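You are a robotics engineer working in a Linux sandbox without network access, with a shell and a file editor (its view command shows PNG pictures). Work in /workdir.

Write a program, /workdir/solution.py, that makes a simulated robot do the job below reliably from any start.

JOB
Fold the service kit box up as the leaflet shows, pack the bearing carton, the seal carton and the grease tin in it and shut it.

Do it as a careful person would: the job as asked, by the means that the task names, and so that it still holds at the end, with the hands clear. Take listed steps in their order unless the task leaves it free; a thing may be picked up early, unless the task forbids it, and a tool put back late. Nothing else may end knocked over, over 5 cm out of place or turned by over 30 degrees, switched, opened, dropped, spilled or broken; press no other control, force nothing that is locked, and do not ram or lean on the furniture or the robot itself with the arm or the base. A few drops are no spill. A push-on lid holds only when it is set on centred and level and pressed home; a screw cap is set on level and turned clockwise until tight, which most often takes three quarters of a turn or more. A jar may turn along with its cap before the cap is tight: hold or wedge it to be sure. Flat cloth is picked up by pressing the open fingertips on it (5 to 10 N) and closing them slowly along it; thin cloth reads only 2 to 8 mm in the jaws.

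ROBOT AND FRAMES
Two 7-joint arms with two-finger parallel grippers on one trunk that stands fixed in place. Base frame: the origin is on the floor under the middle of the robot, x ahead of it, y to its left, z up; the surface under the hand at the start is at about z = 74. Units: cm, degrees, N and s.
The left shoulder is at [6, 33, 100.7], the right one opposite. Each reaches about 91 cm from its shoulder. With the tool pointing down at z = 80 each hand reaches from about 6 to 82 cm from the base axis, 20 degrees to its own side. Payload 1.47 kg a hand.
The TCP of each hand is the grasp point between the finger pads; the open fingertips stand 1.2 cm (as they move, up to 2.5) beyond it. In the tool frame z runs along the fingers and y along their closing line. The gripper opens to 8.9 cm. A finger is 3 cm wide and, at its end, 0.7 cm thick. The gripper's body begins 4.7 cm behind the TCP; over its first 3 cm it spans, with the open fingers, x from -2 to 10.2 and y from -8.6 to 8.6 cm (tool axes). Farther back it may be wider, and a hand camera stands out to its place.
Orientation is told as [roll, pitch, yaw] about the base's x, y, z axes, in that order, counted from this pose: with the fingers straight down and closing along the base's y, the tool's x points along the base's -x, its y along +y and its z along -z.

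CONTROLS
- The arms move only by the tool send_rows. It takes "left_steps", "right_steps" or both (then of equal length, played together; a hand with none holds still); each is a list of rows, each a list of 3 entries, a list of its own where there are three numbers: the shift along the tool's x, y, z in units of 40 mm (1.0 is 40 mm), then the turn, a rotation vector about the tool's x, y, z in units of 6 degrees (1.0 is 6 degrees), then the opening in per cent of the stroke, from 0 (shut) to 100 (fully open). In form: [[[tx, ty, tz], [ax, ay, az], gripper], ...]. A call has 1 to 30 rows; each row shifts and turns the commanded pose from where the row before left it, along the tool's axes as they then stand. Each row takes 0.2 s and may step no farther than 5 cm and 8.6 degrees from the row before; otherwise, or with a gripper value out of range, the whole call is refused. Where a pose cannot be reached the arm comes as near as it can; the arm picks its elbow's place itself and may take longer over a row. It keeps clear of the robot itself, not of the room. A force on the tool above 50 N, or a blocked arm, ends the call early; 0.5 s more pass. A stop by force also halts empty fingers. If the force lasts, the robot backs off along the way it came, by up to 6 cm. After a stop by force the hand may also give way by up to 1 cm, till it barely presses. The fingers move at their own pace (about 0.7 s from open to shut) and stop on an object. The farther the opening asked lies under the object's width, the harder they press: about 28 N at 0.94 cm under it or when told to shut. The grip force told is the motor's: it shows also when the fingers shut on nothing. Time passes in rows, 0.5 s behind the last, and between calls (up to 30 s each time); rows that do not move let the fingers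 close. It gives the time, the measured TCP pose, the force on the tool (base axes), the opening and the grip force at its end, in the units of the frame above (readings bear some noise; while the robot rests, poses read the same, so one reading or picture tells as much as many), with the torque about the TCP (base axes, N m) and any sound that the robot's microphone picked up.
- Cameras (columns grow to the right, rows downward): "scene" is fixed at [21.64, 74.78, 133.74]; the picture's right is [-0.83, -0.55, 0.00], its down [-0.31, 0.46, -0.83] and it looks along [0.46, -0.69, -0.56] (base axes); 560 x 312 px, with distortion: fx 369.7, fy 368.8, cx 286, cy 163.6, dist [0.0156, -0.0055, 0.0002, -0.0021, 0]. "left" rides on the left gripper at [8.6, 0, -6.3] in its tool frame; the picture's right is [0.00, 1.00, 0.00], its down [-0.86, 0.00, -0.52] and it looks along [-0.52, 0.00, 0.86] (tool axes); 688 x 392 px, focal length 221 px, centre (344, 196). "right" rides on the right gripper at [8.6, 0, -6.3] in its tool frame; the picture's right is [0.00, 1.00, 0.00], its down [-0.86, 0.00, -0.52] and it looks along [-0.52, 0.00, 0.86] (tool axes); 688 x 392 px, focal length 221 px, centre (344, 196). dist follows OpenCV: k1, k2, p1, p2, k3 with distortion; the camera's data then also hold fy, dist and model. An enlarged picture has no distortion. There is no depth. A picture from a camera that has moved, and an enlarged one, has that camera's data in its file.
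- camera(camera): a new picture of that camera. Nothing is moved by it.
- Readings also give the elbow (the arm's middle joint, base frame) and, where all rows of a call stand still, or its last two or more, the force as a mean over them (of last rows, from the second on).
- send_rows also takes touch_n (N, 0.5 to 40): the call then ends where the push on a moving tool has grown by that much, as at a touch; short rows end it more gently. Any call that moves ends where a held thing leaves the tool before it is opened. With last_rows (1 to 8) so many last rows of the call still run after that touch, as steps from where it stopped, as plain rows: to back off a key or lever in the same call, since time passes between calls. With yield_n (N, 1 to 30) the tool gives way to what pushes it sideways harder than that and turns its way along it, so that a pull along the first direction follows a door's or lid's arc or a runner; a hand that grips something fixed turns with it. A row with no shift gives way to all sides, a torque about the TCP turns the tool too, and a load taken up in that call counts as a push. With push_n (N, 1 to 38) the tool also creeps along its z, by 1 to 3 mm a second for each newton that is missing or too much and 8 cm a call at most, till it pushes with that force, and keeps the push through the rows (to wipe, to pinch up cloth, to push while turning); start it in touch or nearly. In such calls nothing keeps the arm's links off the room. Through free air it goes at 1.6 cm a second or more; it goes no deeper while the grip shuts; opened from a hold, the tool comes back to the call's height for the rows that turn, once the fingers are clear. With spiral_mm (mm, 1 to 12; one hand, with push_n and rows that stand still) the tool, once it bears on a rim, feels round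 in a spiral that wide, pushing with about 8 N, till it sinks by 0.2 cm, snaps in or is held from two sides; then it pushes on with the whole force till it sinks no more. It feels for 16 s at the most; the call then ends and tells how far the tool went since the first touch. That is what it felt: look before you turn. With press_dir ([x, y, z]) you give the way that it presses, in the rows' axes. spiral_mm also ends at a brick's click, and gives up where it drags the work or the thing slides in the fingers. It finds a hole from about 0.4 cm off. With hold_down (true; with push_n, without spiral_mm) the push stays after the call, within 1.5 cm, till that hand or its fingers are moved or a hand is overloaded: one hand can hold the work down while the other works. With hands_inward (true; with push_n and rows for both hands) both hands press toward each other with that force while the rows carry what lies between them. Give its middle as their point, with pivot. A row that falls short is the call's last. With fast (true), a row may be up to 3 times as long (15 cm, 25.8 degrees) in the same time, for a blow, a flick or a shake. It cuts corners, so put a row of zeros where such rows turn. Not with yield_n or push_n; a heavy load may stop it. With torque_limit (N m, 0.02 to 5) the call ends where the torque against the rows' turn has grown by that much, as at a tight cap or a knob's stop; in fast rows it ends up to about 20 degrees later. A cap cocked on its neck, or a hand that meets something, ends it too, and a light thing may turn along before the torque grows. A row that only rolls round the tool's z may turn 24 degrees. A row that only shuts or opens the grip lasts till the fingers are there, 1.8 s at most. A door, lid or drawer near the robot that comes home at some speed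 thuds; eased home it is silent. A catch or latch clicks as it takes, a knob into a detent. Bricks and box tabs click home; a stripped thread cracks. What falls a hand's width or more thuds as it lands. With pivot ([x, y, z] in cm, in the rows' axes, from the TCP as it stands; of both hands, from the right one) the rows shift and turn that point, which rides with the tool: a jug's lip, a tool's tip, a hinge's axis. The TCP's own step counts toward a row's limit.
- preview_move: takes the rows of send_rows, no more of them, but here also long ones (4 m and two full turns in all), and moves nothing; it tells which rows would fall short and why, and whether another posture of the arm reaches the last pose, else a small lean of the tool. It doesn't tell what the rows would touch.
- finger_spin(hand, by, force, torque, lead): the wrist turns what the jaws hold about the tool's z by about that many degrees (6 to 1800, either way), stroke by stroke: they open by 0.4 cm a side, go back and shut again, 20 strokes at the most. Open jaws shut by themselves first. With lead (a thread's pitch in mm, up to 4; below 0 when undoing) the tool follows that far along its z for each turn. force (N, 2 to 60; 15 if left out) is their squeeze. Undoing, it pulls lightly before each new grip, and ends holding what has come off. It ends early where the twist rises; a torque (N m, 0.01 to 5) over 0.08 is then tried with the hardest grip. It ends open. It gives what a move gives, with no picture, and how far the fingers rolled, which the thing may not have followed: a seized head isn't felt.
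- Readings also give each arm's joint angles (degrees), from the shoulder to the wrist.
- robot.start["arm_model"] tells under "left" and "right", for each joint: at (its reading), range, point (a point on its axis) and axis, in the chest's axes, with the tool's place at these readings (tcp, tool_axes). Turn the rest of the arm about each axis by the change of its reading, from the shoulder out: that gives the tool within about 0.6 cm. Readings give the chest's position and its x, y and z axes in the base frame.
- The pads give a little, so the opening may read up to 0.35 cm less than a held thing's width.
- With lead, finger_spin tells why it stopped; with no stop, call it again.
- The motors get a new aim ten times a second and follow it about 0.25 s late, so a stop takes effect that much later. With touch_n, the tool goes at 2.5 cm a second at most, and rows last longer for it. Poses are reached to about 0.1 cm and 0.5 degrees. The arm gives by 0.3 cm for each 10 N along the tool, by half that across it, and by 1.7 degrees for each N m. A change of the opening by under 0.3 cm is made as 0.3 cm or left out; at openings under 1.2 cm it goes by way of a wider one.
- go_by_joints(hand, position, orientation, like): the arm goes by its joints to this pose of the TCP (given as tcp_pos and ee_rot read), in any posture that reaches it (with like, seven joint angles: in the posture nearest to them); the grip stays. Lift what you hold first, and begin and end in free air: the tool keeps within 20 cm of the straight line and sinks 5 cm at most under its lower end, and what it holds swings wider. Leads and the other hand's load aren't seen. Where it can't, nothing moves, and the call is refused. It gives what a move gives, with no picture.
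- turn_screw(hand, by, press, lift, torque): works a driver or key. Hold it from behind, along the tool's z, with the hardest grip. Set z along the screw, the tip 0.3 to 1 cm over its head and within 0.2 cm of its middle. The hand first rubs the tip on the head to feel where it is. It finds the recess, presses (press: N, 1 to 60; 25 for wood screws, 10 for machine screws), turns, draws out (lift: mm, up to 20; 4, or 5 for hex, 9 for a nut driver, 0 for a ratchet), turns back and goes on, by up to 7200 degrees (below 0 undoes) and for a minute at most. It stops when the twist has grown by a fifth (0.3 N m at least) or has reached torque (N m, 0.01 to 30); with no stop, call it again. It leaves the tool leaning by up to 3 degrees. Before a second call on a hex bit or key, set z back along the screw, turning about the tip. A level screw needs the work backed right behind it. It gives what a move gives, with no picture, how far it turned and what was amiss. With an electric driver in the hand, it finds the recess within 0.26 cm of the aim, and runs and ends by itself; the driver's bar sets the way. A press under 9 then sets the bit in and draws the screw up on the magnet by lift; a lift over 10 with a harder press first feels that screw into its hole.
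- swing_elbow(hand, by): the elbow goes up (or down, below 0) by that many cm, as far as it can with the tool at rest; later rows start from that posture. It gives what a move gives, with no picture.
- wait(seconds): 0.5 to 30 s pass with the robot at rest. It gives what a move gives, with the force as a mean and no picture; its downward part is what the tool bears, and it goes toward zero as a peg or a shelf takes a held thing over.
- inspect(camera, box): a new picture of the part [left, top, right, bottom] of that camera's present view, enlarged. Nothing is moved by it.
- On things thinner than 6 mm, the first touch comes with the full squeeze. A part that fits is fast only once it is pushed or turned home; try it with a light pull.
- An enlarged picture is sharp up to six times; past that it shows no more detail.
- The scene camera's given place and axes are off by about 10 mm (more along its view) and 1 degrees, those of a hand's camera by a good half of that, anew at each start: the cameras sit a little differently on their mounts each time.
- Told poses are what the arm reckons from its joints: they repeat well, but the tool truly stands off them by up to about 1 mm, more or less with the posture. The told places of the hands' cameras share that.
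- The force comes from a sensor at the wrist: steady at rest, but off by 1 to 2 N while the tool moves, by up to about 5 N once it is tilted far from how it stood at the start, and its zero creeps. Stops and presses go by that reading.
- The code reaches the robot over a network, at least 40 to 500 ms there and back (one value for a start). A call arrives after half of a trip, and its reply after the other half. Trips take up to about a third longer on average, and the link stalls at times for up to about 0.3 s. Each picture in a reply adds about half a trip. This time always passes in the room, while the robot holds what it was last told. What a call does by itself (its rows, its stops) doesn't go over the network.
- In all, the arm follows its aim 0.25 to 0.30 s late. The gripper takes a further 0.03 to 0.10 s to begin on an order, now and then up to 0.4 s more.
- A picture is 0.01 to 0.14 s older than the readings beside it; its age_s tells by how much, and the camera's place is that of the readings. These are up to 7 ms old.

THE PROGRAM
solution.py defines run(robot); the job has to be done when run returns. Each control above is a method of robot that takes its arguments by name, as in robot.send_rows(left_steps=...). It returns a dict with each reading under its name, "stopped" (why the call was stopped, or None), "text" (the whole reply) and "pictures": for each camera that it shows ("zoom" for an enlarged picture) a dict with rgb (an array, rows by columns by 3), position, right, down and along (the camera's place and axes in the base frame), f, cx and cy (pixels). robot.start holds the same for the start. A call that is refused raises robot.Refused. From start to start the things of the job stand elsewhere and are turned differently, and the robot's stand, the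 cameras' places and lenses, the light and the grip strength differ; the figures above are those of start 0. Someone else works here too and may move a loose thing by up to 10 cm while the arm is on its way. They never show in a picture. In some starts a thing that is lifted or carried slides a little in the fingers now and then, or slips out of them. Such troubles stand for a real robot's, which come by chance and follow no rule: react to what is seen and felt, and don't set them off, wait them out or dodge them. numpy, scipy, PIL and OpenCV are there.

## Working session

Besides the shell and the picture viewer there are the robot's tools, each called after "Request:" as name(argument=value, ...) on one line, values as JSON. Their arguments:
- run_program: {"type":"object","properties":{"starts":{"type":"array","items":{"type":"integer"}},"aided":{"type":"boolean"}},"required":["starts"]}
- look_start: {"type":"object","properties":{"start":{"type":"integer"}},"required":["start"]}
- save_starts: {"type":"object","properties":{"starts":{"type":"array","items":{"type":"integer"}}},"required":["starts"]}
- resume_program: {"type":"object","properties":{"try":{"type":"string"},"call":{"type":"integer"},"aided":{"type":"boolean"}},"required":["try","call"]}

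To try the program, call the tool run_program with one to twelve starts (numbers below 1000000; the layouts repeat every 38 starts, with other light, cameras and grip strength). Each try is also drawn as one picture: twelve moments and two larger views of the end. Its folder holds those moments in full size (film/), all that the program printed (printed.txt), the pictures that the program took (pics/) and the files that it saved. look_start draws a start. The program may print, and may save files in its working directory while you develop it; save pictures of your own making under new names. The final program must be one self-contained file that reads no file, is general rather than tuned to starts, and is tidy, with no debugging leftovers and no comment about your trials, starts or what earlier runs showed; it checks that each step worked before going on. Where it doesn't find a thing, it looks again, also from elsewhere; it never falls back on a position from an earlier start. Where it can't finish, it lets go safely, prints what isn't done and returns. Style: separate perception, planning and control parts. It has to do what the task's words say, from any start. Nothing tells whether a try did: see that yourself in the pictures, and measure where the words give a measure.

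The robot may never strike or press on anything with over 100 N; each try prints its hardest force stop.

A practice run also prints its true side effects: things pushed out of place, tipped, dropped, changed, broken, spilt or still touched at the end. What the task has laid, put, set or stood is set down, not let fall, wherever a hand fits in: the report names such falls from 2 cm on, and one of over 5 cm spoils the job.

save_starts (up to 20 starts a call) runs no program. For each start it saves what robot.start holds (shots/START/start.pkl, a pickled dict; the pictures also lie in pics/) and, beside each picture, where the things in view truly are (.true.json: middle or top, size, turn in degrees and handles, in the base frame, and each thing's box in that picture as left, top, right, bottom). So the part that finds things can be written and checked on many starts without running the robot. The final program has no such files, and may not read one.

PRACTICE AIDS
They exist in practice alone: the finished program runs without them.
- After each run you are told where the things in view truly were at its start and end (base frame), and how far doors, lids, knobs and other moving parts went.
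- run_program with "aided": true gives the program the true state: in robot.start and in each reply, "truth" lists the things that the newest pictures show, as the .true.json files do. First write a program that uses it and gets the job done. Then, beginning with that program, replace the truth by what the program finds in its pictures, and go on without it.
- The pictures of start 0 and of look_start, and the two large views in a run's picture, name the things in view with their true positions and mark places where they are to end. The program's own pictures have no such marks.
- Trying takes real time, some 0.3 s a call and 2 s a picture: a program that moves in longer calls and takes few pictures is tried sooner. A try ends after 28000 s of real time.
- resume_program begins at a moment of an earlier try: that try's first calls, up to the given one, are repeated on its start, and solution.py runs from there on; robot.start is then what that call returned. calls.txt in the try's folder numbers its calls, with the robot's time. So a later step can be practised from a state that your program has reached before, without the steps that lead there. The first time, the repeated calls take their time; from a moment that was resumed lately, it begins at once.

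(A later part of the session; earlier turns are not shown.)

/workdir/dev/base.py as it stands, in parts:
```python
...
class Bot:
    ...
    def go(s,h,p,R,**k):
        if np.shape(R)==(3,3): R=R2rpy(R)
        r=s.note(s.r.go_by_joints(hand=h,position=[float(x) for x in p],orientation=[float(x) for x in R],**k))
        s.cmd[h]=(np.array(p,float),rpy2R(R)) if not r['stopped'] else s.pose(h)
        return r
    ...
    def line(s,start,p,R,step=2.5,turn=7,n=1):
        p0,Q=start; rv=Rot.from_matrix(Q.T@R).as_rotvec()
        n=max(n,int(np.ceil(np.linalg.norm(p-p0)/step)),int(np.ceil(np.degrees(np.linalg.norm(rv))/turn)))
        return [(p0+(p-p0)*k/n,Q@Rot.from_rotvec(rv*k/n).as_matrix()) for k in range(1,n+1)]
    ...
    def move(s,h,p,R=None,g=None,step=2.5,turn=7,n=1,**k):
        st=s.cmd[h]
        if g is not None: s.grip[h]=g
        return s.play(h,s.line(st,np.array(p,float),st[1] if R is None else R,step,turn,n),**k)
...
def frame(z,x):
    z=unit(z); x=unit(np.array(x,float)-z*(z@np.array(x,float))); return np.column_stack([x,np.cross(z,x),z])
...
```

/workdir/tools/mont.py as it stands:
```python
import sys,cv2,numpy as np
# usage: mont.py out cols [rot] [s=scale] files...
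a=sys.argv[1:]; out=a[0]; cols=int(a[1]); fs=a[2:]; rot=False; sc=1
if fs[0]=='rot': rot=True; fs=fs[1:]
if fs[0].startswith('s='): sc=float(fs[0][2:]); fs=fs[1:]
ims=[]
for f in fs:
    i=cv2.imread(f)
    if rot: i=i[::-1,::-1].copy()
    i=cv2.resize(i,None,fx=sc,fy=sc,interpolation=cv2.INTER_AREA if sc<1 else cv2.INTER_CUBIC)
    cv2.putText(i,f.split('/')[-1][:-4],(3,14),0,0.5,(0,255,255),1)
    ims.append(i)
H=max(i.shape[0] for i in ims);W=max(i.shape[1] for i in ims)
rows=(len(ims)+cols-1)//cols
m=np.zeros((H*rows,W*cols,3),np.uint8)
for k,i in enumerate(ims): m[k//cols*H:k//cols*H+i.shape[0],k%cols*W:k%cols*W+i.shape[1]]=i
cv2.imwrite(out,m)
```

Request:
run_program(starts=[33], aided=true)

```text
start 33: the program ran to its end; ended at 32 s after 26 calls; force stops 0; side effects: none; picture: runs/019_start33/film.png
truly, at the start (base frame, cm): service kit box middle [53.2, -4.5, 74.1], turned -7.0 degrees; bearing carton middle [48.8, -34.0, 74.8], turned 114.0 degrees; service kit box inside top [53.3, -4.3, 74.3], turned -7.0 degrees; seal carton middle [58.8, -47.4, 74.8], turned 176.0 degrees; grease tin middle [73.7, 26.6, 74.9], turned 94.0 degrees; service kit box left back ear middle [43.5, 6.8, 74.1], turned to 0.0 degrees (shut 90.0, open 0.0); service kit box left lid wing middle [45.5, 16.5, 74.1], turned to 0.0 degrees (shut 90.0, open 0.0); service kit box left side middle [42.3, -3.1, 74.1], turned to 0.0 degrees (shut 90.0, open 0.0); service kit box back wall middle [54.4, 5.6, 74.1], turned to -0.0 degrees (shut 90.0, open 0.0); service kit box lid middle [55.6, 15.0, 74.1], turned to 0.0 degrees (shut 90.0, open 0.0); service kit box left front ear middle [41.1, -13.2, 74.1], turned to 0.0 degrees (shut 90.0, open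 0.0); service kit box inner wall middle [51.5, -18.9, 74.1], turned to 0.0 degrees (shut 90.0, open 0.0); service kit box wall top middle [51.8, -16.7, 74.1], turned to 0.0 degrees (shut 90.0, open 0.0); service kit box front wall middle [52.1, -14.5, 74.1], turned to -0.0 degrees (shut 90.0, open 0.0); service kit box lid flap middle [56.6, 24.1, 74.1], turned to 0.0 degrees (shut 90.0, open 0.0); service kit box right lid wing middle [65.7, 14.1, 74.1], turned to 0.0 degrees (shut 90.0, open 0.0)
truly, at the end (base frame, cm): service kit box middle [52.5, -4.8, 74.2], turned -6.0 degrees; bearing carton middle [48.8, -34.0, 74.8], turned 114.0 degrees; service kit box inside top [52.5, -4.7, 74.3], turned -6.0 degrees; seal carton middle [58.8, -47.4, 74.8], turned 176.0 degrees; grease tin middle [73.7, 26.6, 74.9], turned 94.0 degrees; service kit box left side middle [41.5, -3.6, 74.3], turned to 5.7 degrees (shut 90.0, open 0.0); service kit box left front ear middle [40.4, -13.7, 74.3], turned to 0.0 degrees (shut 90.0, open 0.0); service kit box left back ear middle [42.7, 6.3, 74.3], turned to 0.0 degrees (shut 90.0, open 0.0); service kit box front wall middle [51.4, -14.9, 74.2], turned to 0.0 degrees (shut 90.0, open 0.0); service kit box back wall middle [53.6, 5.2, 74.2], turned to -0.0 degrees (shut 90.0, open 0.0); service kit box wall top middle [51.1, -17.1, 74.2], turned to -0.0 degrees (shut 90.0, open 0.0); service kit box inner wall middle [50.9, -19.3, 74.2], turned to -0.0 degrees (shut 90.0, open 0.0); service kit box right side middle [63.5, -6.1, 74.2], turned to 0.0 degrees (shut 90.0, open 0.0); service kit box left lid wing middle [44.7, 16.1, 74.2], turned to 0.0 degrees (shut 90.0, open 0.0); service kit box lid middle [54.7, 14.7,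 74.1], turned to 0.0 degrees (shut 90.0, open 0.0); service kit box right front ear middle [62.3, -16.2, 74.2], turned to 0.0 degrees (shut 90.0, open 0.0)
truly, parts that move: service kit box left back ear turns from 90 (shut) to 0 (open) degrees: 0 at the start, 0 to 0 on the way, 0 at the end; service kit box left lid wing turns from 90 (shut) to 0 (open) degrees: 0 at the start, 0 to 0 on the way, 0 at the end; service kit box left side turns from 90 (shut) to 0 (open) degrees: 0 at the start, 0 to 22 on the way, 5.7 at the end; service kit box back wall turns from 90 (shut) to 0 (open) degrees: -0 at the start, -0 to -0 on the way, -0 at the end; service kit box lid turns from 90 (shut) to 0 (open) degrees: 0 at the start, 0 to 0 on the way, 0 at the end; service kit box left front ear turns from 90 (shut) to 0 (open) degrees: 0 at the start, 0 to 0 on the way, 0 at the end; service kit box inner wall turns from 90 (shut) to 0 (open) degrees: 0 at the start, 0 to 0 on the way, -0 at the end; service kit box wall top turns from 90 (shut) to 0 (open) degrees: 0 at the start, 0 to 0 on the way, -0 at the end
start  | box [53.2, -4.5, 74.1] -7.0 tilt 0
  | box [53.2, -4.5, 74.1] -7.0 tilt 0
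touch A -4.27,0.08 B 4.33,0.41 tau -2.2 w 8.61 g 0.2 F 0.1,0.5,0.6 stopped in row 7 (right hand): the force on the tool changed
press A -4.32,0.04 B 4.46,0.32 tau -1.8 w 8.79 g 5.8 F -1.9,11.4,-3.7  LS=0.0 box [53.2, -4.5, 74.1] -7.0 0
press A -4.40,0.02 B 4.55,0.29 tau -1.7 w 8.96 g 10.0 F -5.3,29.0,-5.6  LS=0.0 box [53.2, -4.5, 74.1] -7.0 0
press A -4.64,-0.07 B 4.34,0.32 tau -2.5 w 8.99 g 11.1 F -3.4,30.0,-0.6  LS=0.0 box [53.1, -4.4, 74.1] -7.0 0
off [-0.48881796 -0.64309981 -1.635     ]
close A -4.52,0.02 B 4.33,0.33 tau -2.0 w 8.86 g 13.9 F -3.6,25.3,1.5  LS=0.0 box [53.1, -4.4, 74.1] -7.0 0
close A -4.26,0.06 B 4.21,0.27 tau -1.4 w 8.47 g 13.7 F -3.9,26.1,1.4  LS=0.0 box [53.0, -4.4, 74.1] -7.0 0
close A -4.15,0.05 B 3.73,0.32 tau -1.9 w 7.88 g 13.8 F -4.5,28.0,0.9  LS=0.0 box [52.9, -4.4, 74.1] -7.0 0
lift 3 A -4.11,0.26 B 3.69,0.29 tau -0.2 w 7.8 g 25.0 F -6.7,28.7,-1.6  LS=2.8 box [52.9, -4.4, 74.1] -7.0 0
lift 6 A -4.08,0.48 B 3.69,0.28 tau 1.5 w 7.77 g 23.8 F -3.4,26.3,0.1  LS=6.4 box [52.9, -4.4, 74.1] -7.0 0
lift 9 A -4.06,0.71 B 3.46,0.32 tau 2.9 w 7.53 g 23.1 F -3.3,25.2,0.9  LS=9.3 box [52.9, -4.4, 74.1] -7.0 0
lift 12 A -3.96,0.93 B 3.11,0.30 tau 5.1 w 7.1 g 22.8 F -3.8,27.3,-0.3  LS=13.3 box [52.9, -4.4, 74.1] -7.0 0
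lift 16 A -3.93,1.17 B 2.55,0.33 tau 7.4 w 6.54 g 24.5 F -7.2,30.6,-2.7  LS=17.0 box [52.9, -4.4, 74.1] -7.0 0
lift 20 A -3.81,1.48 B 2.18,0.37 tau 10.5 w 6.09 g 22.6 F -6.9,31.9,-1.6  LS=22.0 box [52.9, -4.4, 74.1] -7.0 0
lift 25 A -3.44,0.60 B 1.48,-0.79 tau 15.7 w 5.11 g 0.1 F -0.3,2.9,-0.2 stopped in row 1 (right hand): the held thing left the tool; LS=3.7 box [52.4, -4.9, 74.1] -7.0 0
lift 30 A -3.46,0.68 B 1.31,-1.07 tau 20.1 w 5.08 g 2.8 F 2.8,6.6,1.0  LS=5.1 box [52.1, -4.8, 74.1] -7.0 0
lift 35 A -3.28,0.71 B 0.79,-1.16 tau 24.7 w 4.48 g 0.2 F 1.1,4.6,0.2  LS=5.7 box [52.1, -4.8, 74.1] -7.0 0
lift 40 A -3.27,1.05 B 0.56,-1.15 tau 29.9 w 4.41 g 1.2 F 1.6,3.6,0.2  LS=5.7 box [52.0, -4.8, 74.1] -7.0 0
LS=5.7 box [52.5, -4.8, 74.2] -6.0 0
```

View /workdir/runs/019_start33/film.png

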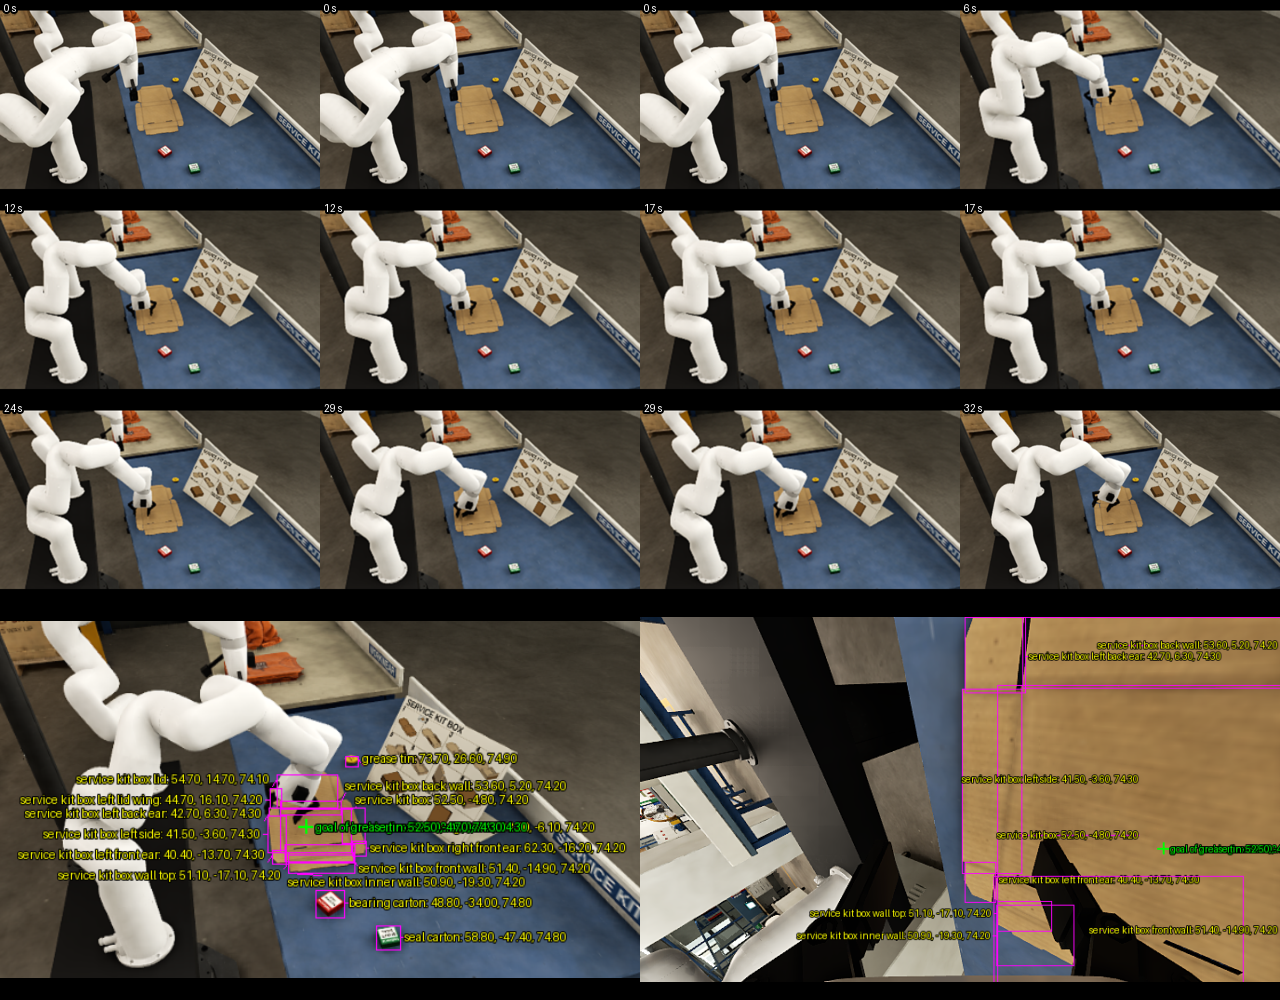

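```bash
cd /workdir; ls runs/019_start33/pics runs/019_start33/film; tail -12 runs/019_start33/calls.txt | cut -c1-300
```

```text
runs/019_start33/film:
00_0s.png
01_0s.png
02_0s.png
03_6s.png
04_12s.png
05_12s.png
06_17s.png
07_17s.png
08_24s.png
09_29s.png
10_29s.png
11_32s.png

runs/019_start33/pics:
000_left.json
000_left.png
000_right.json
000_right.png
000_scene.json
000_scene.png
001_scene.json
001_scene.png
002_left.json
002_left.png
003_right.json
003_right.png
007_right.json
007_right.png
030_right.json
030_right.png
15 18.5 s send_rows
16 19.5 s send_rows
17 20.8 s send_rows
18 22.1 s send_rows
19 23.7 s send_rows
20 25.2 s send_rows
21 27.1 s send_rows
22 27.9 s send_rows
23 28.7 s send_rows
24 30.1 s send_rows
25 30.2 s camera
26 31.7 s send_rows
```

```bash
cd /workdir; python3 tools/mont.py v/a.png 2 runs/019_start33/pics/030_right.png runs/019_start33/pics/007_right.png runs/019_start33/film/08_24s.png runs/019_start33/film/09_29s.png; python3 -c "
import pickle
d=pickle.load(open('shots/33/start.pkl','rb'))
print(d.keys())
import pprint; pprint.pprint(d['arm_model']['right'],width=200)
print(d['text'][:1500])"
```

```text
dict_keys(['stopped', 'text', 't', 'left_tcp_pos', 'left_ee_rot', 'left_contact_force', 'left_ft_torque', 'left_width', 'left_grasp_force', 'left_joint angles', 'left_elbow', 'right_tcp_pos', 'right_ee_rot', 'right_contact_force', 'right_ft_torque', 'right_width', 'right_grasp_force', 'right_joint angles', 'right_elbow', 'chest position', 'chest axes', 'pictures', 'arm_model'])
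{'at': [72.97, -46.87, -39.85, 124.7, -27.99, 94.06, -138.83],
 'axis': [[0.0, 0.0, 1.0], [-0.9562, 0.2928, 0.0], [-0.2137, -0.6978, 0.6837], [-0.6058, 0.6437, 0.4676], [0.7517, 0.6556, 0.0714], [-0.6572, 0.7537, -0.0006], [0.0008, -0.0001, -1.0]],
 'point': [[6.0, -33.0, 0.0], [6.0, -33.0, 0.0], [-0.26, -53.45, 20.03], [3.76, -51.8, 22.97], [31.53, -32.4, 32.25], [31.53, -32.4, 32.25], [37.26, -27.41, 22.55]],
 'range': [[-175.0, 175.0], [-116.0, 118.0], [-175.0, 175.0], [-3.0, 181.0], [-175.0, 175.0], [-95.0, 178.0], [-175.0, 175.0]],
 'slides': [False, False, False, False, False, False, False],
 'tcp': [37.28, -27.41, 7.57],
 'tool_axes': [[-1.0, 0.0014, -0.0008], [0.0014, 1.0, -0.0001], [0.0008, -0.0001, -1.0]]}
t: 0.0
left_tcp_pos: [37.77, 10.09, 106.03]
left_ee_rot: [-0.1, 0.0, -0.2]
left_contact_force: [0.0, 0.0, 0.0]
left_ft_torque: [0.0, 0.0, 0.0]
left_width: 8.89
left_grasp_force: 0.1
left_joint angles: [44.1, -17.2, -7.1, 119.0, -2.1, 78.0, -142.4]
left_elbow: [3.79, 36.01, 130.2]
right_tcp_pos: [37.29, -27.42, 108.26]
right_ee_rot: [0.0, 0.0, -0.1]
right_contact_force: [0.0, 0.0, 0.0]
right_ft_torque: [0.0, 0.0, 0.0]
right_width: 8.89
right_grasp_force: 0.0
right_joint angles: [73.0, -46.9, -39.8, 124.7, -28.0, 94.1, -138.8]
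right_elbow: [3.81, -51.79, 123.7]
chest position: [0.0, 0.01, 100.7]
chest axes: [[1.0, -0.0002, 0.0], [0.0002, 1.0, 0.0], [0.0, 0.0, 1.0]]
```

View /workdir/v/a.png

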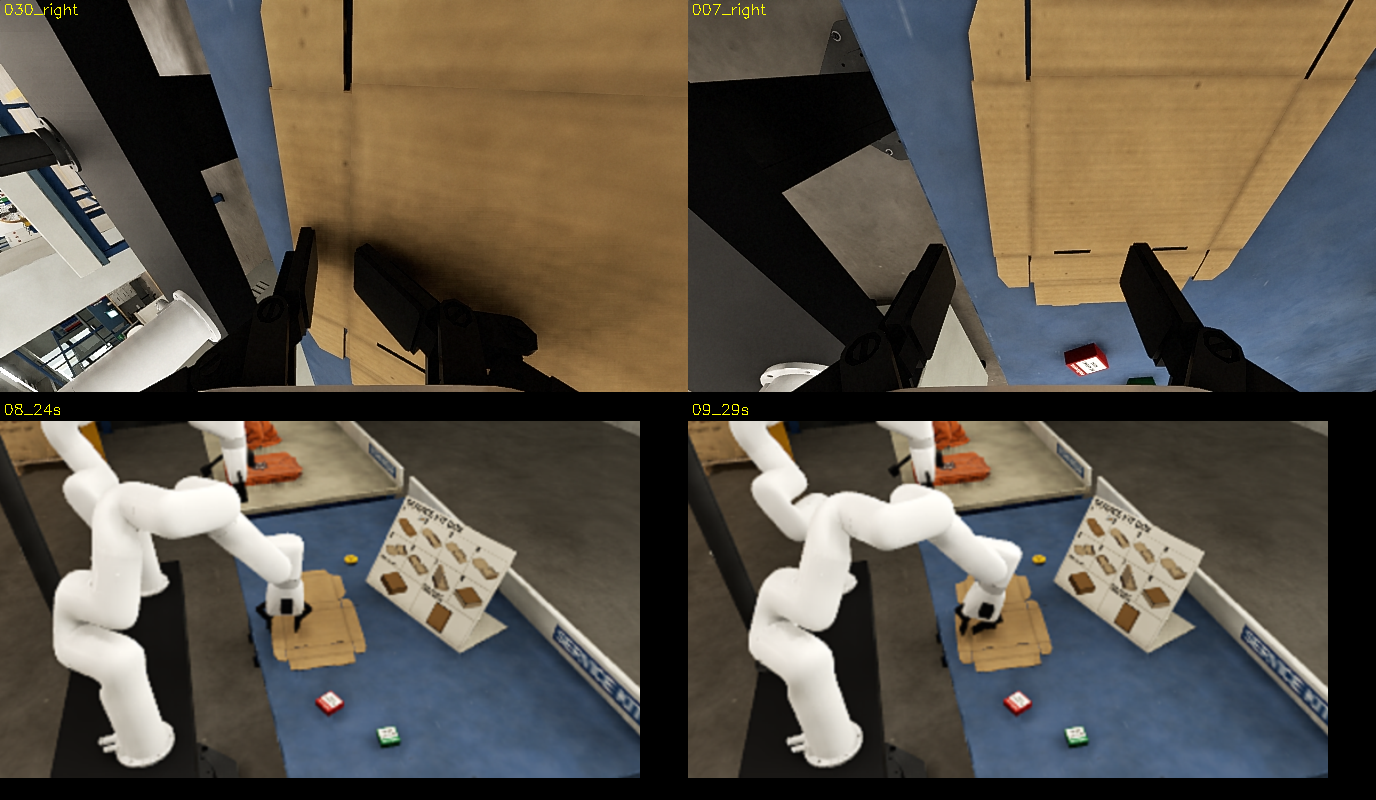

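```bash
cd /workdir; cat > dev/e6.py <<'EOF'
def run(robot):
    b=Bot(robot)
    RL=frame([0,-0.3,-1],[0,1,0]); 
    b.move('right',[44,-35,97],g=0)
    b.go('left',[52,2,80],RL); b.move('left',[52,2,78],g=0,n=4)
    print(b.last['left_joint angles'],b.last['left_elbow'])
    for name,R in (('cam-y',frame([0,0,-1],[0,-1,0])),('cam-x',frame([0,0,-1],[-1,0,0])),('cam+x',frame([0,0,-1],[1,0,0]))):
      for x in (38,45,52,59,65):
        b.go('right',[x,-28,79],R)
        rows=b.rows(b.cmd['right'],b.line(b.cmd['right'],np.array([x,2,79.]),R,step=1),0)
        r=robot.preview_move(right_steps=rows)
        print(name,x,b.last['right_joint angles'],r['text'][:330] if x==38 and name=='cam-y' else re.sub(r'\s+',' ',r['text'])[:150])
    print(r.keys())
EOF
cat dev/base.py dev/e6.py > solution.py
```

```text
(no output)
```

Request:
run_program(starts=[33])

```text
start 33: the program ran to its end; ended at 36 s after 33 calls; force stops 0; side effects: none; picture: runs/020_start33/film.png
truly, at the start (base frame, cm): service kit box middle [53.2, -4.5, 74.1], turned -7.0 degrees; bearing carton middle [48.8, -34.0, 74.8], turned 114.0 degrees; service kit box inside top [53.3, -4.3, 74.3], turned -7.0 degrees; seal carton middle [58.8, -47.4, 74.8], turned 176.0 degrees; grease tin middle [73.7, 26.6, 74.9], turned 94.0 degrees; service kit box left back ear middle [43.5, 6.8, 74.1], turned to 0.0 degrees (shut 90.0, open 0.0); service kit box left lid wing middle [45.5, 16.5, 74.1], turned to 0.0 degrees (shut 90.0, open 0.0); service kit box left side middle [42.3, -3.1, 74.1], turned to 0.0 degrees (shut 90.0, open 0.0); service kit box back wall middle [54.4, 5.6, 74.1], turned to -0.0 degrees (shut 90.0, open 0.0); service kit box lid middle [55.6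, 15.0, 74.1], turned to 0.0 degrees (shut 90.0, open 0.0); service kit box left front ear middle [41.1, -13.2, 74.1], turned to 0.0 degrees (shut 90.0, open 0.0); service kit box inner wall middle [51.5, -18.9, 74.1], turned to 0.0 degrees (shut 90.0, open 0.0); service kit box wall top middle [51.8, -16.7, 74.1], turned to 0.0 degrees (shut 90.0, open 0.0); service kit box front wall middle [52.1, -14.5, 74.1], turned to -0.0 degrees (shut 90.0, open 0.0); service kit box lid flap middle [56.6, 24.1, 74.1], turned to 0.0 degrees (shut 90.0, open 0.0); service kit box right lid wing middle [65.7, 14.1, 74.1], turned to 0.0 degrees (shut 90.0, open 0.0)
truly, at the end (base frame, cm): service kit box middle [53.2, -4.5, 74.1], turned -7.0 degrees; bearing carton middle [48.8, -34.0, 74.8], turned 114.0 degrees; service kit box inside top [53.3, -4.3, 74.3], turned -7.0 degrees; seal carton middle [58.8, -47.4, 74.8], turned 176.0 degrees; grease tin middle [73.7, 26.6, 74.9], turned 94.0 degrees; service kit box back wall middle [54.4, 5.6, 74.1], turned to -0.0 degrees (shut 90.0, open 0.0); service kit box left back ear middle [43.5, 6.8, 74.1], turned to 0.0 degrees (shut 90.0, open 0.0); service kit box left side middle [42.3, -3.1, 74.1], turned to 0.0 degrees (shut 90.0, open 0.0); service kit box right front ear middle [63.0, -15.9, 74.1], turned to 0.0 degrees (shut 90.0, open 0.0); service kit box lid middle [55.6, 15.0, 74.1], turned to 0.0 degrees (shut 90.0, open 0.0); service kit box right back ear middle [65.4, 4.2, 74.1], turned to 0.0 degrees (shut 90.0, open 0.0); service kit box right side middle [64.2, -5.8, 74.1], turned to 0.0 degrees (shut 90.0, open 0.0); service kit box left lid wing middle [45.5, 16.5, 74.1], turned to 0.0 degrees (shut 90.0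, open 0.0); service kit box front wall middle [52.1, -14.5, 74.1], turned to -0.0 degrees (shut 90.0, open 0.0); service kit box inner wall middle [51.5, -18.9, 74.1], turned to 0.0 degrees (shut 90.0, open 0.0); service kit box wall top middle [51.8, -16.7, 74.1], turned to 0.0 degrees (shut 90.0, open 0.0)
truly, parts that move: service kit box left back ear turns from 90 (shut) to 0 (open) degrees: 0 at the start, 0 to 0 on the way, 0 at the end; service kit box left lid wing turns from 90 (shut) to 0 (open) degrees: 0 at the start, 0 to 0 on the way, 0 at the end; service kit box left side turns from 90 (shut) to 0 (open) degrees: 0 at the start, 0 to 0 on the way, 0 at the end; service kit box back wall turns from 90 (shut) to 0 (open) degrees: -0 at the start, -0 to -0 on the way, -0 at the end; service kit box lid turns from 90 (shut) to 0 (open) degrees: 0 at the start, 0 to 0 on the way, 0 at the end; service kit box left front ear turns from 90 (shut) to 0 (open) degrees: 0 at the start, 0 to 0 on the way, 0 at the end; service kit box inner wall turns from 90 (shut) to 0 (open) degrees: 0 at the start, 0 to 0 on the way, 0 at the end; service kit box wall top turns from 90 (shut) to 0 (open) degrees: 0 at the start, 0 to 0 on the way, 0 at the end
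.4, -47.9, 86.0, 153.1, 64.6, 54.8, 53.1] every row is in reach
cam-y 45 [-88.6, -44.9, 96.9, 139.7, 60.6, 53.4, 54.4] right hand would fall short: row 27, 28, 29, 30 (row 27: the arm would meet the other arm; short by 1.0 cm and 0.0 degrees; no clear posture reaches t
cam-y 52 [-103.8, -48.6, 105.5, 125.2, 59.4, 56.9, 56.0] right hand would fall short: row 28, 29, 30 (row 28: the arm would meet the other arm; short by 1.0 cm and 0.0 degrees; no clear posture reaches the l
cam-y 59 [-116.9, -54.3, 111.3, 109.2, 58.8, 61.9, 58.7] every row is in reach
cam-y 65 [-124.5, -68.0, 106.2, 92.6, 67.9, 74.0, 59.4] every row is in reach
cam-x 38 [-72.2, -64.1, 85.9, 151.9, 73.7, 69.0, 137.8] right hand would fall short: row 27, 28, 29, 30 (row 27: the arm would meet the robot's body; short by 0.9 cm and 0.0 degrees; no clear posture reache
cam-x 45 [-87.3, -60.8, 92.5, 138.3, 71.1, 67.1, 138.6] right hand would fall short: row 26, 27, 28, 29, 30 (row 26: the arm would meet the other arm; short by 0.5 cm and 0.0 degrees; no clear posture reach
cam-x 52 [-101.0, -61.0, 98.7, 124.1, 69.1, 67.6, 141.1] right hand would fall short: row 24, 25, 26, 27, 28, 29, 30 (row 24: the arm would meet the other arm; short by 0.9 cm and 0.0 degrees; no clear postu
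cam-x 59 [-113.6, -64.0, 103.3, 108.3, 67.9, 70.5, 144.8] right hand would fall short: row 27, 28, 29, 30 (row 27: the arm would meet the other arm; short by 1.0 cm and 0.0 degrees; another posture of the arm
cam-x 65 [-124.5, -67.7, 106.6, 92.7, 67.3, 73.6, 149.1] right hand would fall short: row 25, 26, 27, 28, 29, 30 (row 25: joint 7 at its end (1 is at the shoulder); short by 1.0 cm and 0.0 degrees; another p
cam+x 38 [-42.8, -10.1, 54.8, 158.2, 17.6, 28.8, -4.0] right hand would fall short: row 30 (row 30: the arm would meet the other arm; short by 0.4 cm and 0.0 degrees; no clear posture reaches the last pose
cam+x 45 [-25.6, 6.1, 32.2, 144.7, -6.3, 30.3, 11.8] right hand would fall short: row 27, 28, 29, 30 (row 27: the arm would meet the other arm; short by 0.6 cm and 0.0 degrees; no clear posture reaches t
cam+x 52 [-11.4, 16.4, 17.4, 129.7, -8.0, 35.0, 12.0] right hand would fall short: row 27, 28, 29, 30 (row 27: the arm would meet the other arm; short by 0.9 cm and 0.0 degrees; no clear posture reaches t
cam+x 59 [2.7, 26.0, 2.7, 113.5, -1.5, 40.5, 6.4] every row is in reach
cam+x 65 [5.0, 35.8, -0.2, 97.4, 0.5, 47.0, 4.5] every row is in reach
dict_keys(['stopped', 'text', 'every row is in reach', 'pictures'])
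```

```bash
mkdir -p /workdir/src; cd /workdir; cat > src/a_geom.py <<'EOF'
import re

import cv2
import numpy as np
from scipy.optimize import least_squares
from scipy.spatial.transform import Rotation

# ======================================================================
# Geometry helpers
# ======================================================================

UP = np.array([0.0, 0.0, 1.0])
TOOL_DOWN = np.diag([-1.0, 1.0, -1.0])
STROKE = 8.88
TIP_THICKNESS = 0.6
TIP_HALF_WIDTH = 1.5


class Trouble(Exception):
    """A step could not be done."""


def vec(*values):
    return np.array(values, float)


def unit(v):
    v = np.asarray(v, float)
    return v / np.linalg.norm(v)


def sin(degrees):
    return np.sin(np.radians(degrees))


def cos(degrees):
    return np.cos(np.radians(degrees))


def wrap(degrees, period=360.0):
    return (degrees + period / 2) % period - period / 2


def turn(axis, degrees):
    return Rotation.from_rotvec(unit(axis) * np.radians(degrees)).as_matrix()


def rotvec(matrix):
    return Rotation.from_matrix(matrix).as_rotvec()


def tool_axes(along, camera_side):
    """Tool axes with the fingers along one direction and the camera toward another."""
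    z = unit(along)
    x = unit(np.asarray(camera_side, float) - z * (z @ camera_side))
    return np.column_stack([x, np.cross(z, x), z])


def tip_length(opening):
    """How far the fingertips stand beyond the TCP at this opening."""
    spread = 3.546 - (STROKE - opening) / 2
    return np.sqrt(5.5 ** 2 - spread ** 2) - 3.004


def between(start, end, step=3.0, angle=8.0, rows=1):
    """Evenly spaced poses on the straight way from one pose to another."""
    (p, a), (q, b) = start[:2], end[:2]
    spin = rotvec(a.T @ b)
    n = int(max(rows, np.ceil(np.linalg.norm(q - p) / step), np.ceil(np.degrees(np.linalg.norm(spin)) / angle)))
    return [(p + (q - p) * k / n, a @ Rotation.from_rotvec(spin * k / n).as_matrix()) + tuple(end[2:])
            for k in range(1, n + 1)]


class Kinematics:
    """One arm's joint model, used to choose plain elbow-up postures."""

    def __init__(self, model, chest, chest_axes):
        axes = np.array(chest_axes, float).T
        self.at = np.array(model["at"], float)
        self.range = np.array(model["range"], float)
        self.axis = [axes @ unit(a) for a in model["axis"]]
        self.point = [chest + axes @ p for p in model["point"]]
        self.tcp = chest + axes @ model["tcp"]
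        self.tool = Rotation.from_matrix(axes @ np.array(model["tool_axes"], float).T).as_matrix()

    def forward(self, joints):
        rotation, shift = np.eye(3), np.zeros(3)
        for axis, point, change in zip(self.axis, self.point, joints - self.at):
            step = turn(axis, change)
            shift = shift + rotation @ (point - step @ point)
            rotation = rotation @ step
        return rotation @ self.tcp + shift, rotation @ self.tool

    def posture(self, position, axes):
        """Joint angles that reach the pose with the elbow up, or None."""
        reach = position - 20 * axes[:, 2] - self.point[0]
        heading = np.degrees(np.arctan2(reach[1], reach[0]))
        camera = np.degrees(np.arctan2(axes[1, 0], axes[0, 0]))
        seed = vec(heading, 15, 0, 125, 0, 40, np.clip(wrap(heading - camera), -165, 165))

        def error(joints):
            p, r = self.forward(joints)
            return np.concatenate([p - position, 20 * rotvec(r.T @ axes), 0.001 * (joints - seed)[[2, 4]]])

        fit = least_squares(error, seed, bounds=(self.range[:, 0] + 3, self.range[:, 1] - 3), max_nfev=60)
        return fit.x if np.abs(fit.fun[:6]).max() < 0.2 else None
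EOF
cat > src/b_arm.py <<'EOF'


# ======================================================================
# Control: one arm
# ======================================================================

class Rig:
    """The robot with its latest readings and its two arms."""

    def __init__(self, robot):
        self.robot = robot
        self.reading = dict(robot.start)
        self.arms = {hand: Arm(self, hand) for hand in ("left", "right")}

    def call(self, control, **arguments):
        reply = getattr(self.robot, control)(**arguments)
        self.reading.update(reply)
        return reply


class Arm:
    """One arm. It keeps the pose last asked for, since rows count from there."""

    def __init__(self, rig, hand):
        self.rig, self.hand = rig, hand
        start = rig.reading
        self.side = 1.0 if hand == "left" else -1.0
        self.model = Kinematics(start["arm_model"][hand], np.array(start["chest position"]), start["chest axes"])
        self.aim = self.pose
        self.opening = min(self.width, STROKE)

    def read(self, name):
        return np.array(self.rig.reading[f"{self.hand}_{name}"], float)

    @property
    def pose(self):
        return self.read("tcp_pos"), Rotation.from_euler("xyz", self.read("ee_rot"), degrees=True).as_matrix() @ TOOL_DOWN

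    @property
    def force(self):
        return self.read("contact_force")

    @property
    def width(self):
        return float(self.read("width"))

    @property
    def tip(self):
        position, axes = self.pose
        return position + axes[:, 2] * tip_length(self.width)

    def rows(self, way):
        (p, a), opening, rows = self.aim, self.opening, []
        for q, b, *rest in way:
            opening = rest[0] if rest else opening
            rows.append([(a.T @ (q - p) / 4).tolist(), (np.degrees(rotvec(a.T @ b)) / 6).tolist(),
                         float(np.clip(100 * opening / STROKE, 0, 100))])
            p, a = q, b
        return rows

    def follow(self, way, **options):
        """Play a list of (position, axes[, opening]); gives why it stopped early, or None."""
        for first in range(0, len(way), 30):
            part = way[first:first + 30]
            rows = self.rows(part)
            stopped = self.rig.call("send_rows", **{self.hand + "_steps": rows}, **options)["stopped"]
            if not stopped:
                self.aim, self.opening = tuple(part[-1][:2]), rows[-1][2] * STROKE / 100
                continue
            found = re.search(r"in row (\d+)", stopped)
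            row = min(int(found.group(1)), len(part)) - 1 if found else len(part) - 1
            self.opening = rows[row][2] * STROKE / 100
            before, after = (self.aim if row == 0 else part[row - 1]), part[row]
            line = after[0] - before[0]
            if "row's line" in stopped and line @ line > 1e-8:
                share = (self.pose[0] - before[0]) @ line / (line @ line)
                spin = rotvec(before[1].T @ after[1]) * np.clip(share, 0, 1)
                self.aim = before[0] + line * share, before[1] @ Rotation.from_rotvec(spin).as_matrix()
            else:
                self.aim = self.pose
            return stopped
        return None

    def move(self, position, axes=None, opening=None, step=3.0, rows=1, **options):
        end = (np.asarray(position, float), self.aim[1] if axes is None else axes,
               self.opening if opening is None else opening)
        return self.follow(between(self.aim, end, step, rows=rows), **options)

    def shift(self, by, **options):
        return self.move(self.aim[0] + by, **options)

    def travel(self, position, axes):
        """Go through free air to a pose, in the plain posture."""
        posture = self.model.posture(position, axes)
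        if posture is None:
            raise Trouble(f"the {self.hand} hand cannot reach {np.round(position, 1)}")
        angles = Rotation.from_matrix(axes @ TOOL_DOWN).as_euler("xyz", degrees=True)
        reply = self.rig.call("go_by_joints", hand=self.hand, position=position.tolist(),
                              orientation=angles.tolist(), like=posture.tolist())
        self.aim = self.pose if reply["stopped"] else (position, axes)
        return reply["stopped"]

    def press_down(self, newtons):
        """From a touch, press straight down and stay so while the other hand works."""
        axes = self.aim[1]
        self.rig.call("send_rows", **{self.hand + "_steps": self.rows([self.aim] * 6)}, push_n=newtons,
                      hold_down=True, press_dir=(axes.T @ -UP).tolist())
        self.aim = self.pose[0], axes
EOF
cat > dev/util.py <<'EOF'


# ---------------------------------------------------------------- dev only
SH={'left side':'LS','right side':'RS','left front ear':'LFE','right front ear':'RFE','left back ear':'LBE','right back ear':'RBE','front wall':'FW','wall top':'WT','inner wall':'IW','back wall':'BW','lid':'LID','left lid wing':'LW','right lid wing':'RW','lid flap':'FL','':'box'}
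import pickle,os
def mkrig(robot):
    if 'arm_model' not in robot.start:
        robot.start.update(MODEL)
    return Rig(robot)
def truth(g):
    out={}
    for t in g.reading.get('truth') or []:
        n=t['name'].replace('service kit box','').strip(); out[SH.get(n,n)]=t
    return out
def pic(g,c,box=None):
    r=g.call('camera',camera=c) if box is None else g.call('inspect',camera=c,box=[int(x) for x in box])
    return r['pictures'][c if box is None else 'zoom']
def ang(g,*names):
    T=truth(g)
    names=names or [k for k in SH.values() if k in T and k!='box' and abs(T[k]['now'])>0.6]
    s=' '.join(f"{n}={T[n]['now']:.1f}" for n in names if n in T)
    if 'box' in T: s+=f" box {T['box']['centre']} {T['box']['yaw']}"+(f" tilt {T['box']['tilt']}" if T['box']['tilt'] else '')
    snd=re.findall(r'(?im)^.*(?:sound|click|thud|crack).*$',g.reading['text'])
    return s+(' SOUND '+' '.join(snd) if snd else '')
class TB:
    def __init__(s,x,y,yaw): s.o=vec(x,y,74.0); s.R=turn(UP,yaw); s.yaw=yaw
    def P(s,*p): return s.o+s.R@np.array(p if len(p)==3 else p[0],float)
    def D(s,*p): return s.R@np.array(p if len(p)==3 else p[0],float)
    def inv(s,p): return s.R.T@(np.array(p)-s.o)
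def truebox(g):
    T=truth(g); c=np.array(T['box']['centre'][:2]); a=T['box']['yaw']
    ref={'BW':(0,8.15),'FW':(0,-8.15),'LS':(-9.15,0),'RS':(9.15,0)}
    A=[(0,0)];B=[c]
    for n,p in ref.items():
        if n in T: A.append(p);B.append(T[n]['pivot'][:2])
    if 'BW' in T and 'LID' in T:
        v=8.15+3.81*cos(T['BW']['now']); A.append((0,v));B.append(T['LID']['pivot'][:2])
        if 'FL' in T: A.append((0,v+15.3*cos(T['BW']['now']+T['LID']['now'])));B.append(T['FL']['pivot'][:2])
    A=np.array(A,float);B=np.array(B,float)
    if len(A)>2:
        A0=A-A.mean(0);B0=B-B.mean(0)
        a=np.degrees(np.arctan2((A0[:,0]*B0[:,1]-A0[:,1]*B0[:,0]).sum(),(A0*B0).sum()))
    c=B.mean(0)-turn(UP,a)[:2,:2]@A.mean(0)
    return TB(c[0],c[1],a)
def st(g,arm,B,tag='',off=(0,0,0),*names):
    p,R=arm.pose
    print(tag,arm.hand[0],'tip',B.inv(arm.tip+R@np.array(off,float)).round(2),'F',(B.R.T@arm.force).round(1),'w',arm.width,(g.reading['stopped'] or '')[:70],'|',ang(g,*names))
def at(point,R,w=0,off=(0,0,0)):
    return point-R@(vec(0,0,tip_length(w))+off),R,w
EOF
python3 - <<'EOF'
import pickle
d=pickle.load(open('/workdir/shots/33/start.pkl','rb'))
open('/workdir/dev/model.py','w').write('MODEL='+repr({k:d[k] for k in ('arm_model','chest position','chest axes')})+'\n')
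EOF
cat > mk.sh <<'EOF'
#!/bin/sh
cd /workdir; cat src/a_geom.py src/b_arm.py dev/model.py dev/util.py "$@" > solution.py; python3 -m py_compile solution.py
EOF
chmod +x mk.sh
cat > dev/e7.py <<'EOF'
def hold(g,H,B,u,v,lean,N,z=0.3):
    R=B.R@tool_axes(-UP-vec(*lean,0),vec(0,1,0) if lean[1]>0 else vec(0,-1,0))
    low=vec(-1.5*np.sign(R[2,0]) if abs(R[2,0])>0.02 else 0,0,0)
    H.travel(*at(B.P(u,v,12),R,0,low)[:2])
    H.move(*at(B.P(u,v,z+0.8),R,0,low),rows=5)
    H.move(*at(B.P(u,v,z-0.6),R,0,low),step=0.3,touch_n=4)
    H.press_down(N)
def run(robot):
    g=mkrig(robot); W,H=g.arms['right'],g.arms['left']
    pic(g,'scene'); B=truebox(g); print(ang(g))
    hold(g,H,B,2,1,(0.15,0.35),30); st(g,H,B,'hold'); print(H.read('joint angles'))
    n=B.D(1,0,0); e=B.D(0,1,0)
    R=tool_axes(-UP+0.03*n,-n); c=vec(-1.5,0,0)
    W.travel(*at(B.P(-13.5,0,12),R,0,c)[:2]); print(W.read('joint angles'))
    pic(g,'right'); B=truebox(g)
    W.move(*at(B.P(-13.5,0,0.8),R,0,c),rows=5)
    W.move(*at(B.P(-13.5,0,-0.5),R,0,c),step=0.15,touch_n=3); st(g,W,B,'table',c)
    z0=B.inv(W.aim[0]+R@(c+[0,0,tip_length(0)]))[2]
    for pre in (0.5,1.2,1.9):
        W.move(*at(B.P(-12.95+pre,0,z0),R,0,c),step=0.3); st(g,W,B,'push',c,'LS')
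    for phi in (4,8,12,16,22,28,34,40,46):
        q=vec(-9.15-3.8*cos(phi),0,z0+3.8*sin(phi))+pre*vec(cos(phi),0,-sin(phi))+min(phi,15)*0.02*vec(sin(phi),0,cos(phi))
        W.move(*at(B.P(q),R,0,c),rows=2); st(g,W,B,f'arc {phi}',c,'LS')
    print(B.R.T@H.force)
    W.shift(B.D(-3,0,0),rows=4); print(ang(g))
EOF
./mk.sh dev/e7.py
```

```text
(no output)
```

Request:
run_program(starts=[33], aided=true)

```text
start 33: the program ran to its end; ended at 33 s after 22 calls; force stops 0; side effects: kit box is still touched; picture: runs/021_start33/film.png
truly, at the start (base frame, cm): service kit box middle [53.2, -4.5, 74.1], turned -7.0 degrees; bearing carton middle [48.8, -34.0, 74.8], turned 114.0 degrees; service kit box inside top [53.3, -4.3, 74.3], turned -7.0 degrees; seal carton middle [58.8, -47.4, 74.8], turned 176.0 degrees; grease tin middle [73.7, 26.6, 74.9], turned 94.0 degrees; service kit box left back ear middle [43.5, 6.8, 74.1], turned to 0.0 degrees (shut 90.0, open 0.0); service kit box left lid wing middle [45.5, 16.5, 74.1], turned to 0.0 degrees (shut 90.0, open 0.0); service kit box left side middle [42.3, -3.1, 74.1], turned to 0.0 degrees (shut 90.0, open 0.0); service kit box back wall middle [54.4, 5.6, 74.1], turned to -0.0 degrees (shut 90.0, open 0.0); service kit box lid middle [55.6, 15.0, 74.1], turned to 0.0 degrees (shut 90.0, open 0.0); service kit box left front ear middle [41.1, -13.2, 74.1], turned to 0.0 degrees (shut 90.0, open 0.0); service kit box inner wall middle [51.5, -18.9, 74.1], turned to 0.0 degrees (shut 90.0, open 0.0); service kit box wall top middle [51.8, -16.7, 74.1], turned to 0.0 degrees (shut 90.0, open 0.0); service kit box front wall middle [52.1, -14.5, 74.1], turned to -0.0 degrees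 (shut 90.0, open 0.0); service kit box lid flap middle [56.6, 24.1, 74.1], turned to 0.0 degrees (shut 90.0, open 0.0); service kit box right lid wing middle [65.7, 14.1, 74.1], turned to 0.0 degrees (shut 90.0, open 0.0)
truly, at the end (base frame, cm): service kit box middle [54.8, -4.9, 74.1], turned -6.0 degrees; bearing carton middle [48.8, -34.0, 74.8], turned 114.0 degrees; service kit box inside top [54.8, -4.7, 74.3], turned -6.0 degrees; seal carton middle [58.8, -47.4, 74.8], turned 176.0 degrees; grease tin middle [73.7, 26.6, 74.9], turned 94.0 degrees; service kit box left side middle [43.8, -3.7, 74.1], turned to -0.0 degrees (shut 90.0, open 0.0); service kit box right side middle [65.8, -6.1, 74.2], turned to 0.0 degrees (shut 90.0, open 0.0); service kit box back wall middle [55.9, 5.1, 74.2], turned to 0.0 degrees (shut 90.0, open 0.0); service kit box front wall middle [53.7, -14.9, 74.2], turned to 0.1 degrees (shut 90.0, open 0.0); service kit box left back ear middle [44.9, 6.3, 74.2], turned to 0.1 degrees (shut 90.0, open 0.0); service kit box left front ear middle [42.7, -13.8, 74.2], turned to 0.1 degrees (shut 90.0, open 0.0); service kit box right back ear middle [66.8, 3.9, 74.2], turned to 0.1 degrees (shut 90.0, open 0.0); service kit box wall top middle [53.4, -17.1, 74.2], turned to -0.0 degrees (shut 90.0, open 0.0); service kit box right front ear middle [64.6, -16.2, 74.2], turned to 0.0 degrees (shut 90.0, open 0.0); service kit box inner wall middle [53.2, -19.3, 74.2], turned to -0.0 degrees (shut 90.0, open 0.0); service kit box lid middle [56.9, 14.6, 74.2], turned to -0.0 degrees (shut 90.0, open 0.0)
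truly, parts that move: service kit box left back ear turns from 90 (shut) to 0 (open) degrees: 0 at the start, 0 to 0.1 on the way, 0.1 at the end; service kit box left lid wing turns from 90 (shut) to 0 (open) degrees: 0 at the start, 0 to 0 on the way, 0 at the end; service kit box left side turns from 90 (shut) to 0 (open) degrees: 0 at the start, 0 to 10.9 on the way, -0 at the end; service kit box back wall turns from 90 (shut) to 0 (open) degrees: -0 at the start, -0 to -0 on the way, 0 at the end; service kit box lid turns from 90 (shut) to 0 (open) degrees: 0 at the start, 0 to 0 on the way, -0 at the end; service kit box left front ear turns from 90 (shut) to 0 (open) degrees: 0 at the start, 0 to 0.1 on the way, 0.1 at the end; service kit box inner wall turns from 90 (shut) to 0 (open) degrees: 0 at the start, 0 to 0 on the way, -0 at the end; service kit box wall top turns from 90 (shut) to 0 (open) degrees: 0 at the start, 0 to 0 on the way, -0 at the end
 box [53.2, -4.5, 74.1] -7.0
hold l tip [ 2.37 -0.54  0.78] F [-11.1   6.   30.7] w 0.0  |  box [53.5, -4.6, 74.1] -7.0
[ 23.5  44.3   9.5  88.8  18.9  48.4 102.3]
[  46.8    0.6   -3.1  131.1   -1.9   47.3 -128.1]
table r tip [-13.51  -0.05   0.12] F [ 0.5  0.2 -0.1] w 0.0 stopped in row 7 (right hand): the force on the tool changed by as muc |  box [53.6, -4.7, 74.1] -7.0
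push r tip [-12.76  -0.05   0.12] F [-6.1 -0.7  2.1] w 0.0  | LS=-0.0 box [53.7, -4.7, 74.1] -7.0
push r tip [-12.42  -0.     0.1 ] F [-11.6  -1.9   4.5] w 0.0  | LS=-0.0 box [54.0, -4.8, 74.1] -7.0
push r tip [-12.03   0.02   0.08] F [-16.   -1.3   6.3] w 0.0  | LS=-0.0 box [54.4, -4.8, 74.1] -7.0
arc 4 r tip [-1.202e+01  1.000e-02  8.000e-02] F [-14.4   1.1   1.8] w 0.0  | LS=0.0 box [54.4, -4.8, 74.1] -7.0
arc 8 r tip [-11.92  -0.04   0.15] F [-12.7   0.6  -0.4] w 0.0  | LS=1.4 box [54.5, -4.8, 74.1] -7.0
arc 12 r tip [-11.9   -0.05   0.29] F [-13.8   0.3  -1.4] w 0.0  | LS=3.4 box [54.5, -4.8, 74.1] -7.0
arc 16 r tip [-11.85  -0.07   0.46] F [-13.7   0.3  -1.6] w 0.0  | LS=5.7 box [54.6, -4.8, 74.1] -7.0
arc 22 r tip [-11.79  -0.08   0.59] F [-14.9   0.3  -1.6] w 0.0  | LS=7.8 box [54.6, -4.9, 74.1] -7.0
arc 28 r tip [-11.76  -0.1    0.79] F [-14.8   0.8  -2.1] w 0.0  | LS=10.9 box [54.6, -4.9, 74.1] -6.0
arc 34 r tip [-10.59   0.02   1.46] F [0.3 0.3 0. ] w 0.0  | LS=-0.0 box [54.8, -4.9, 74.1] -6.0
arc 40 r tip [-10.4    0.04   1.57] F [0.1 0.3 0. ] w 0.0  | LS=-0.0 box [54.8, -4.9, 74.1] -6.0
arc 46 r tip [-1.027e+01 -1.000e-02  1.720e+00] F [ 0.3  0.4 -0.1] w 0.0  | LS=-0.0 box [54.8, -4.9, 74.1] -6.0
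[ 5.5856535   0.44774435 29.        ]
 box [54.8, -4.9, 74.1] -6.0
```

```bash
cd /workdir; cat > dev/e8.py <<'EOF'
def run(robot):
    g=mkrig(robot); W,H=g.arms['right'],g.arms['left']; D=[]
    H.shift(vec(0,25,0))
    for p,z,cam in (((44,-24),(0,0,-1),(-1,0,0)),((66,-22),(0,0,-1),(0,-1,0)),((58,-26),(0,0.35,-1),(0,-1,0)),((48,-22),(0.3,0,-1),(0,1,0))):
        R=tool_axes(z,cam); P=vec(*p,74)
        W.travel(*at(P+[0,0,12],R)[:2]); W.move(*at(P+[0,0,1.5],R),rows=5); F0=W.force; T0=W.read('ft_torque'); e0=W.pose[0]-W.aim[0]; r0=rotvec(W.pose[1]@R.T)
        W.move(*at(P-[0,0,0.5],R),step=0.3,touch_n=3); a=W.aim[0].copy()
        r=unit((a-[6,-33,0])*[1,1,0]); t=np.cross(UP,r)
        for d in ((-.4,0,-1),(-.8,0,-1.9),(-.4,0,-1.7),(-1.3,0,-2.1),(-.8,.5,-1.9),(-.8,-.5,-1.9)):
            W.move(a+r*d[0]+t*d[1]+UP*d[2],rows=3); g.call('wait',seconds=0.5)
            D.append((W.read('joint angles'),W.pose[0]-W.aim[0]-e0,rotvec(W.pose[1]@R.T)-r0,W.force-F0,W.read('ft_torque')-T0,R))
        W.move(a+UP*12,rows=5)
    pickle.dump(D,open('comp.pkl','wb'))
EOF
./mk.sh dev/e8.py
```

```text
(no output)
```

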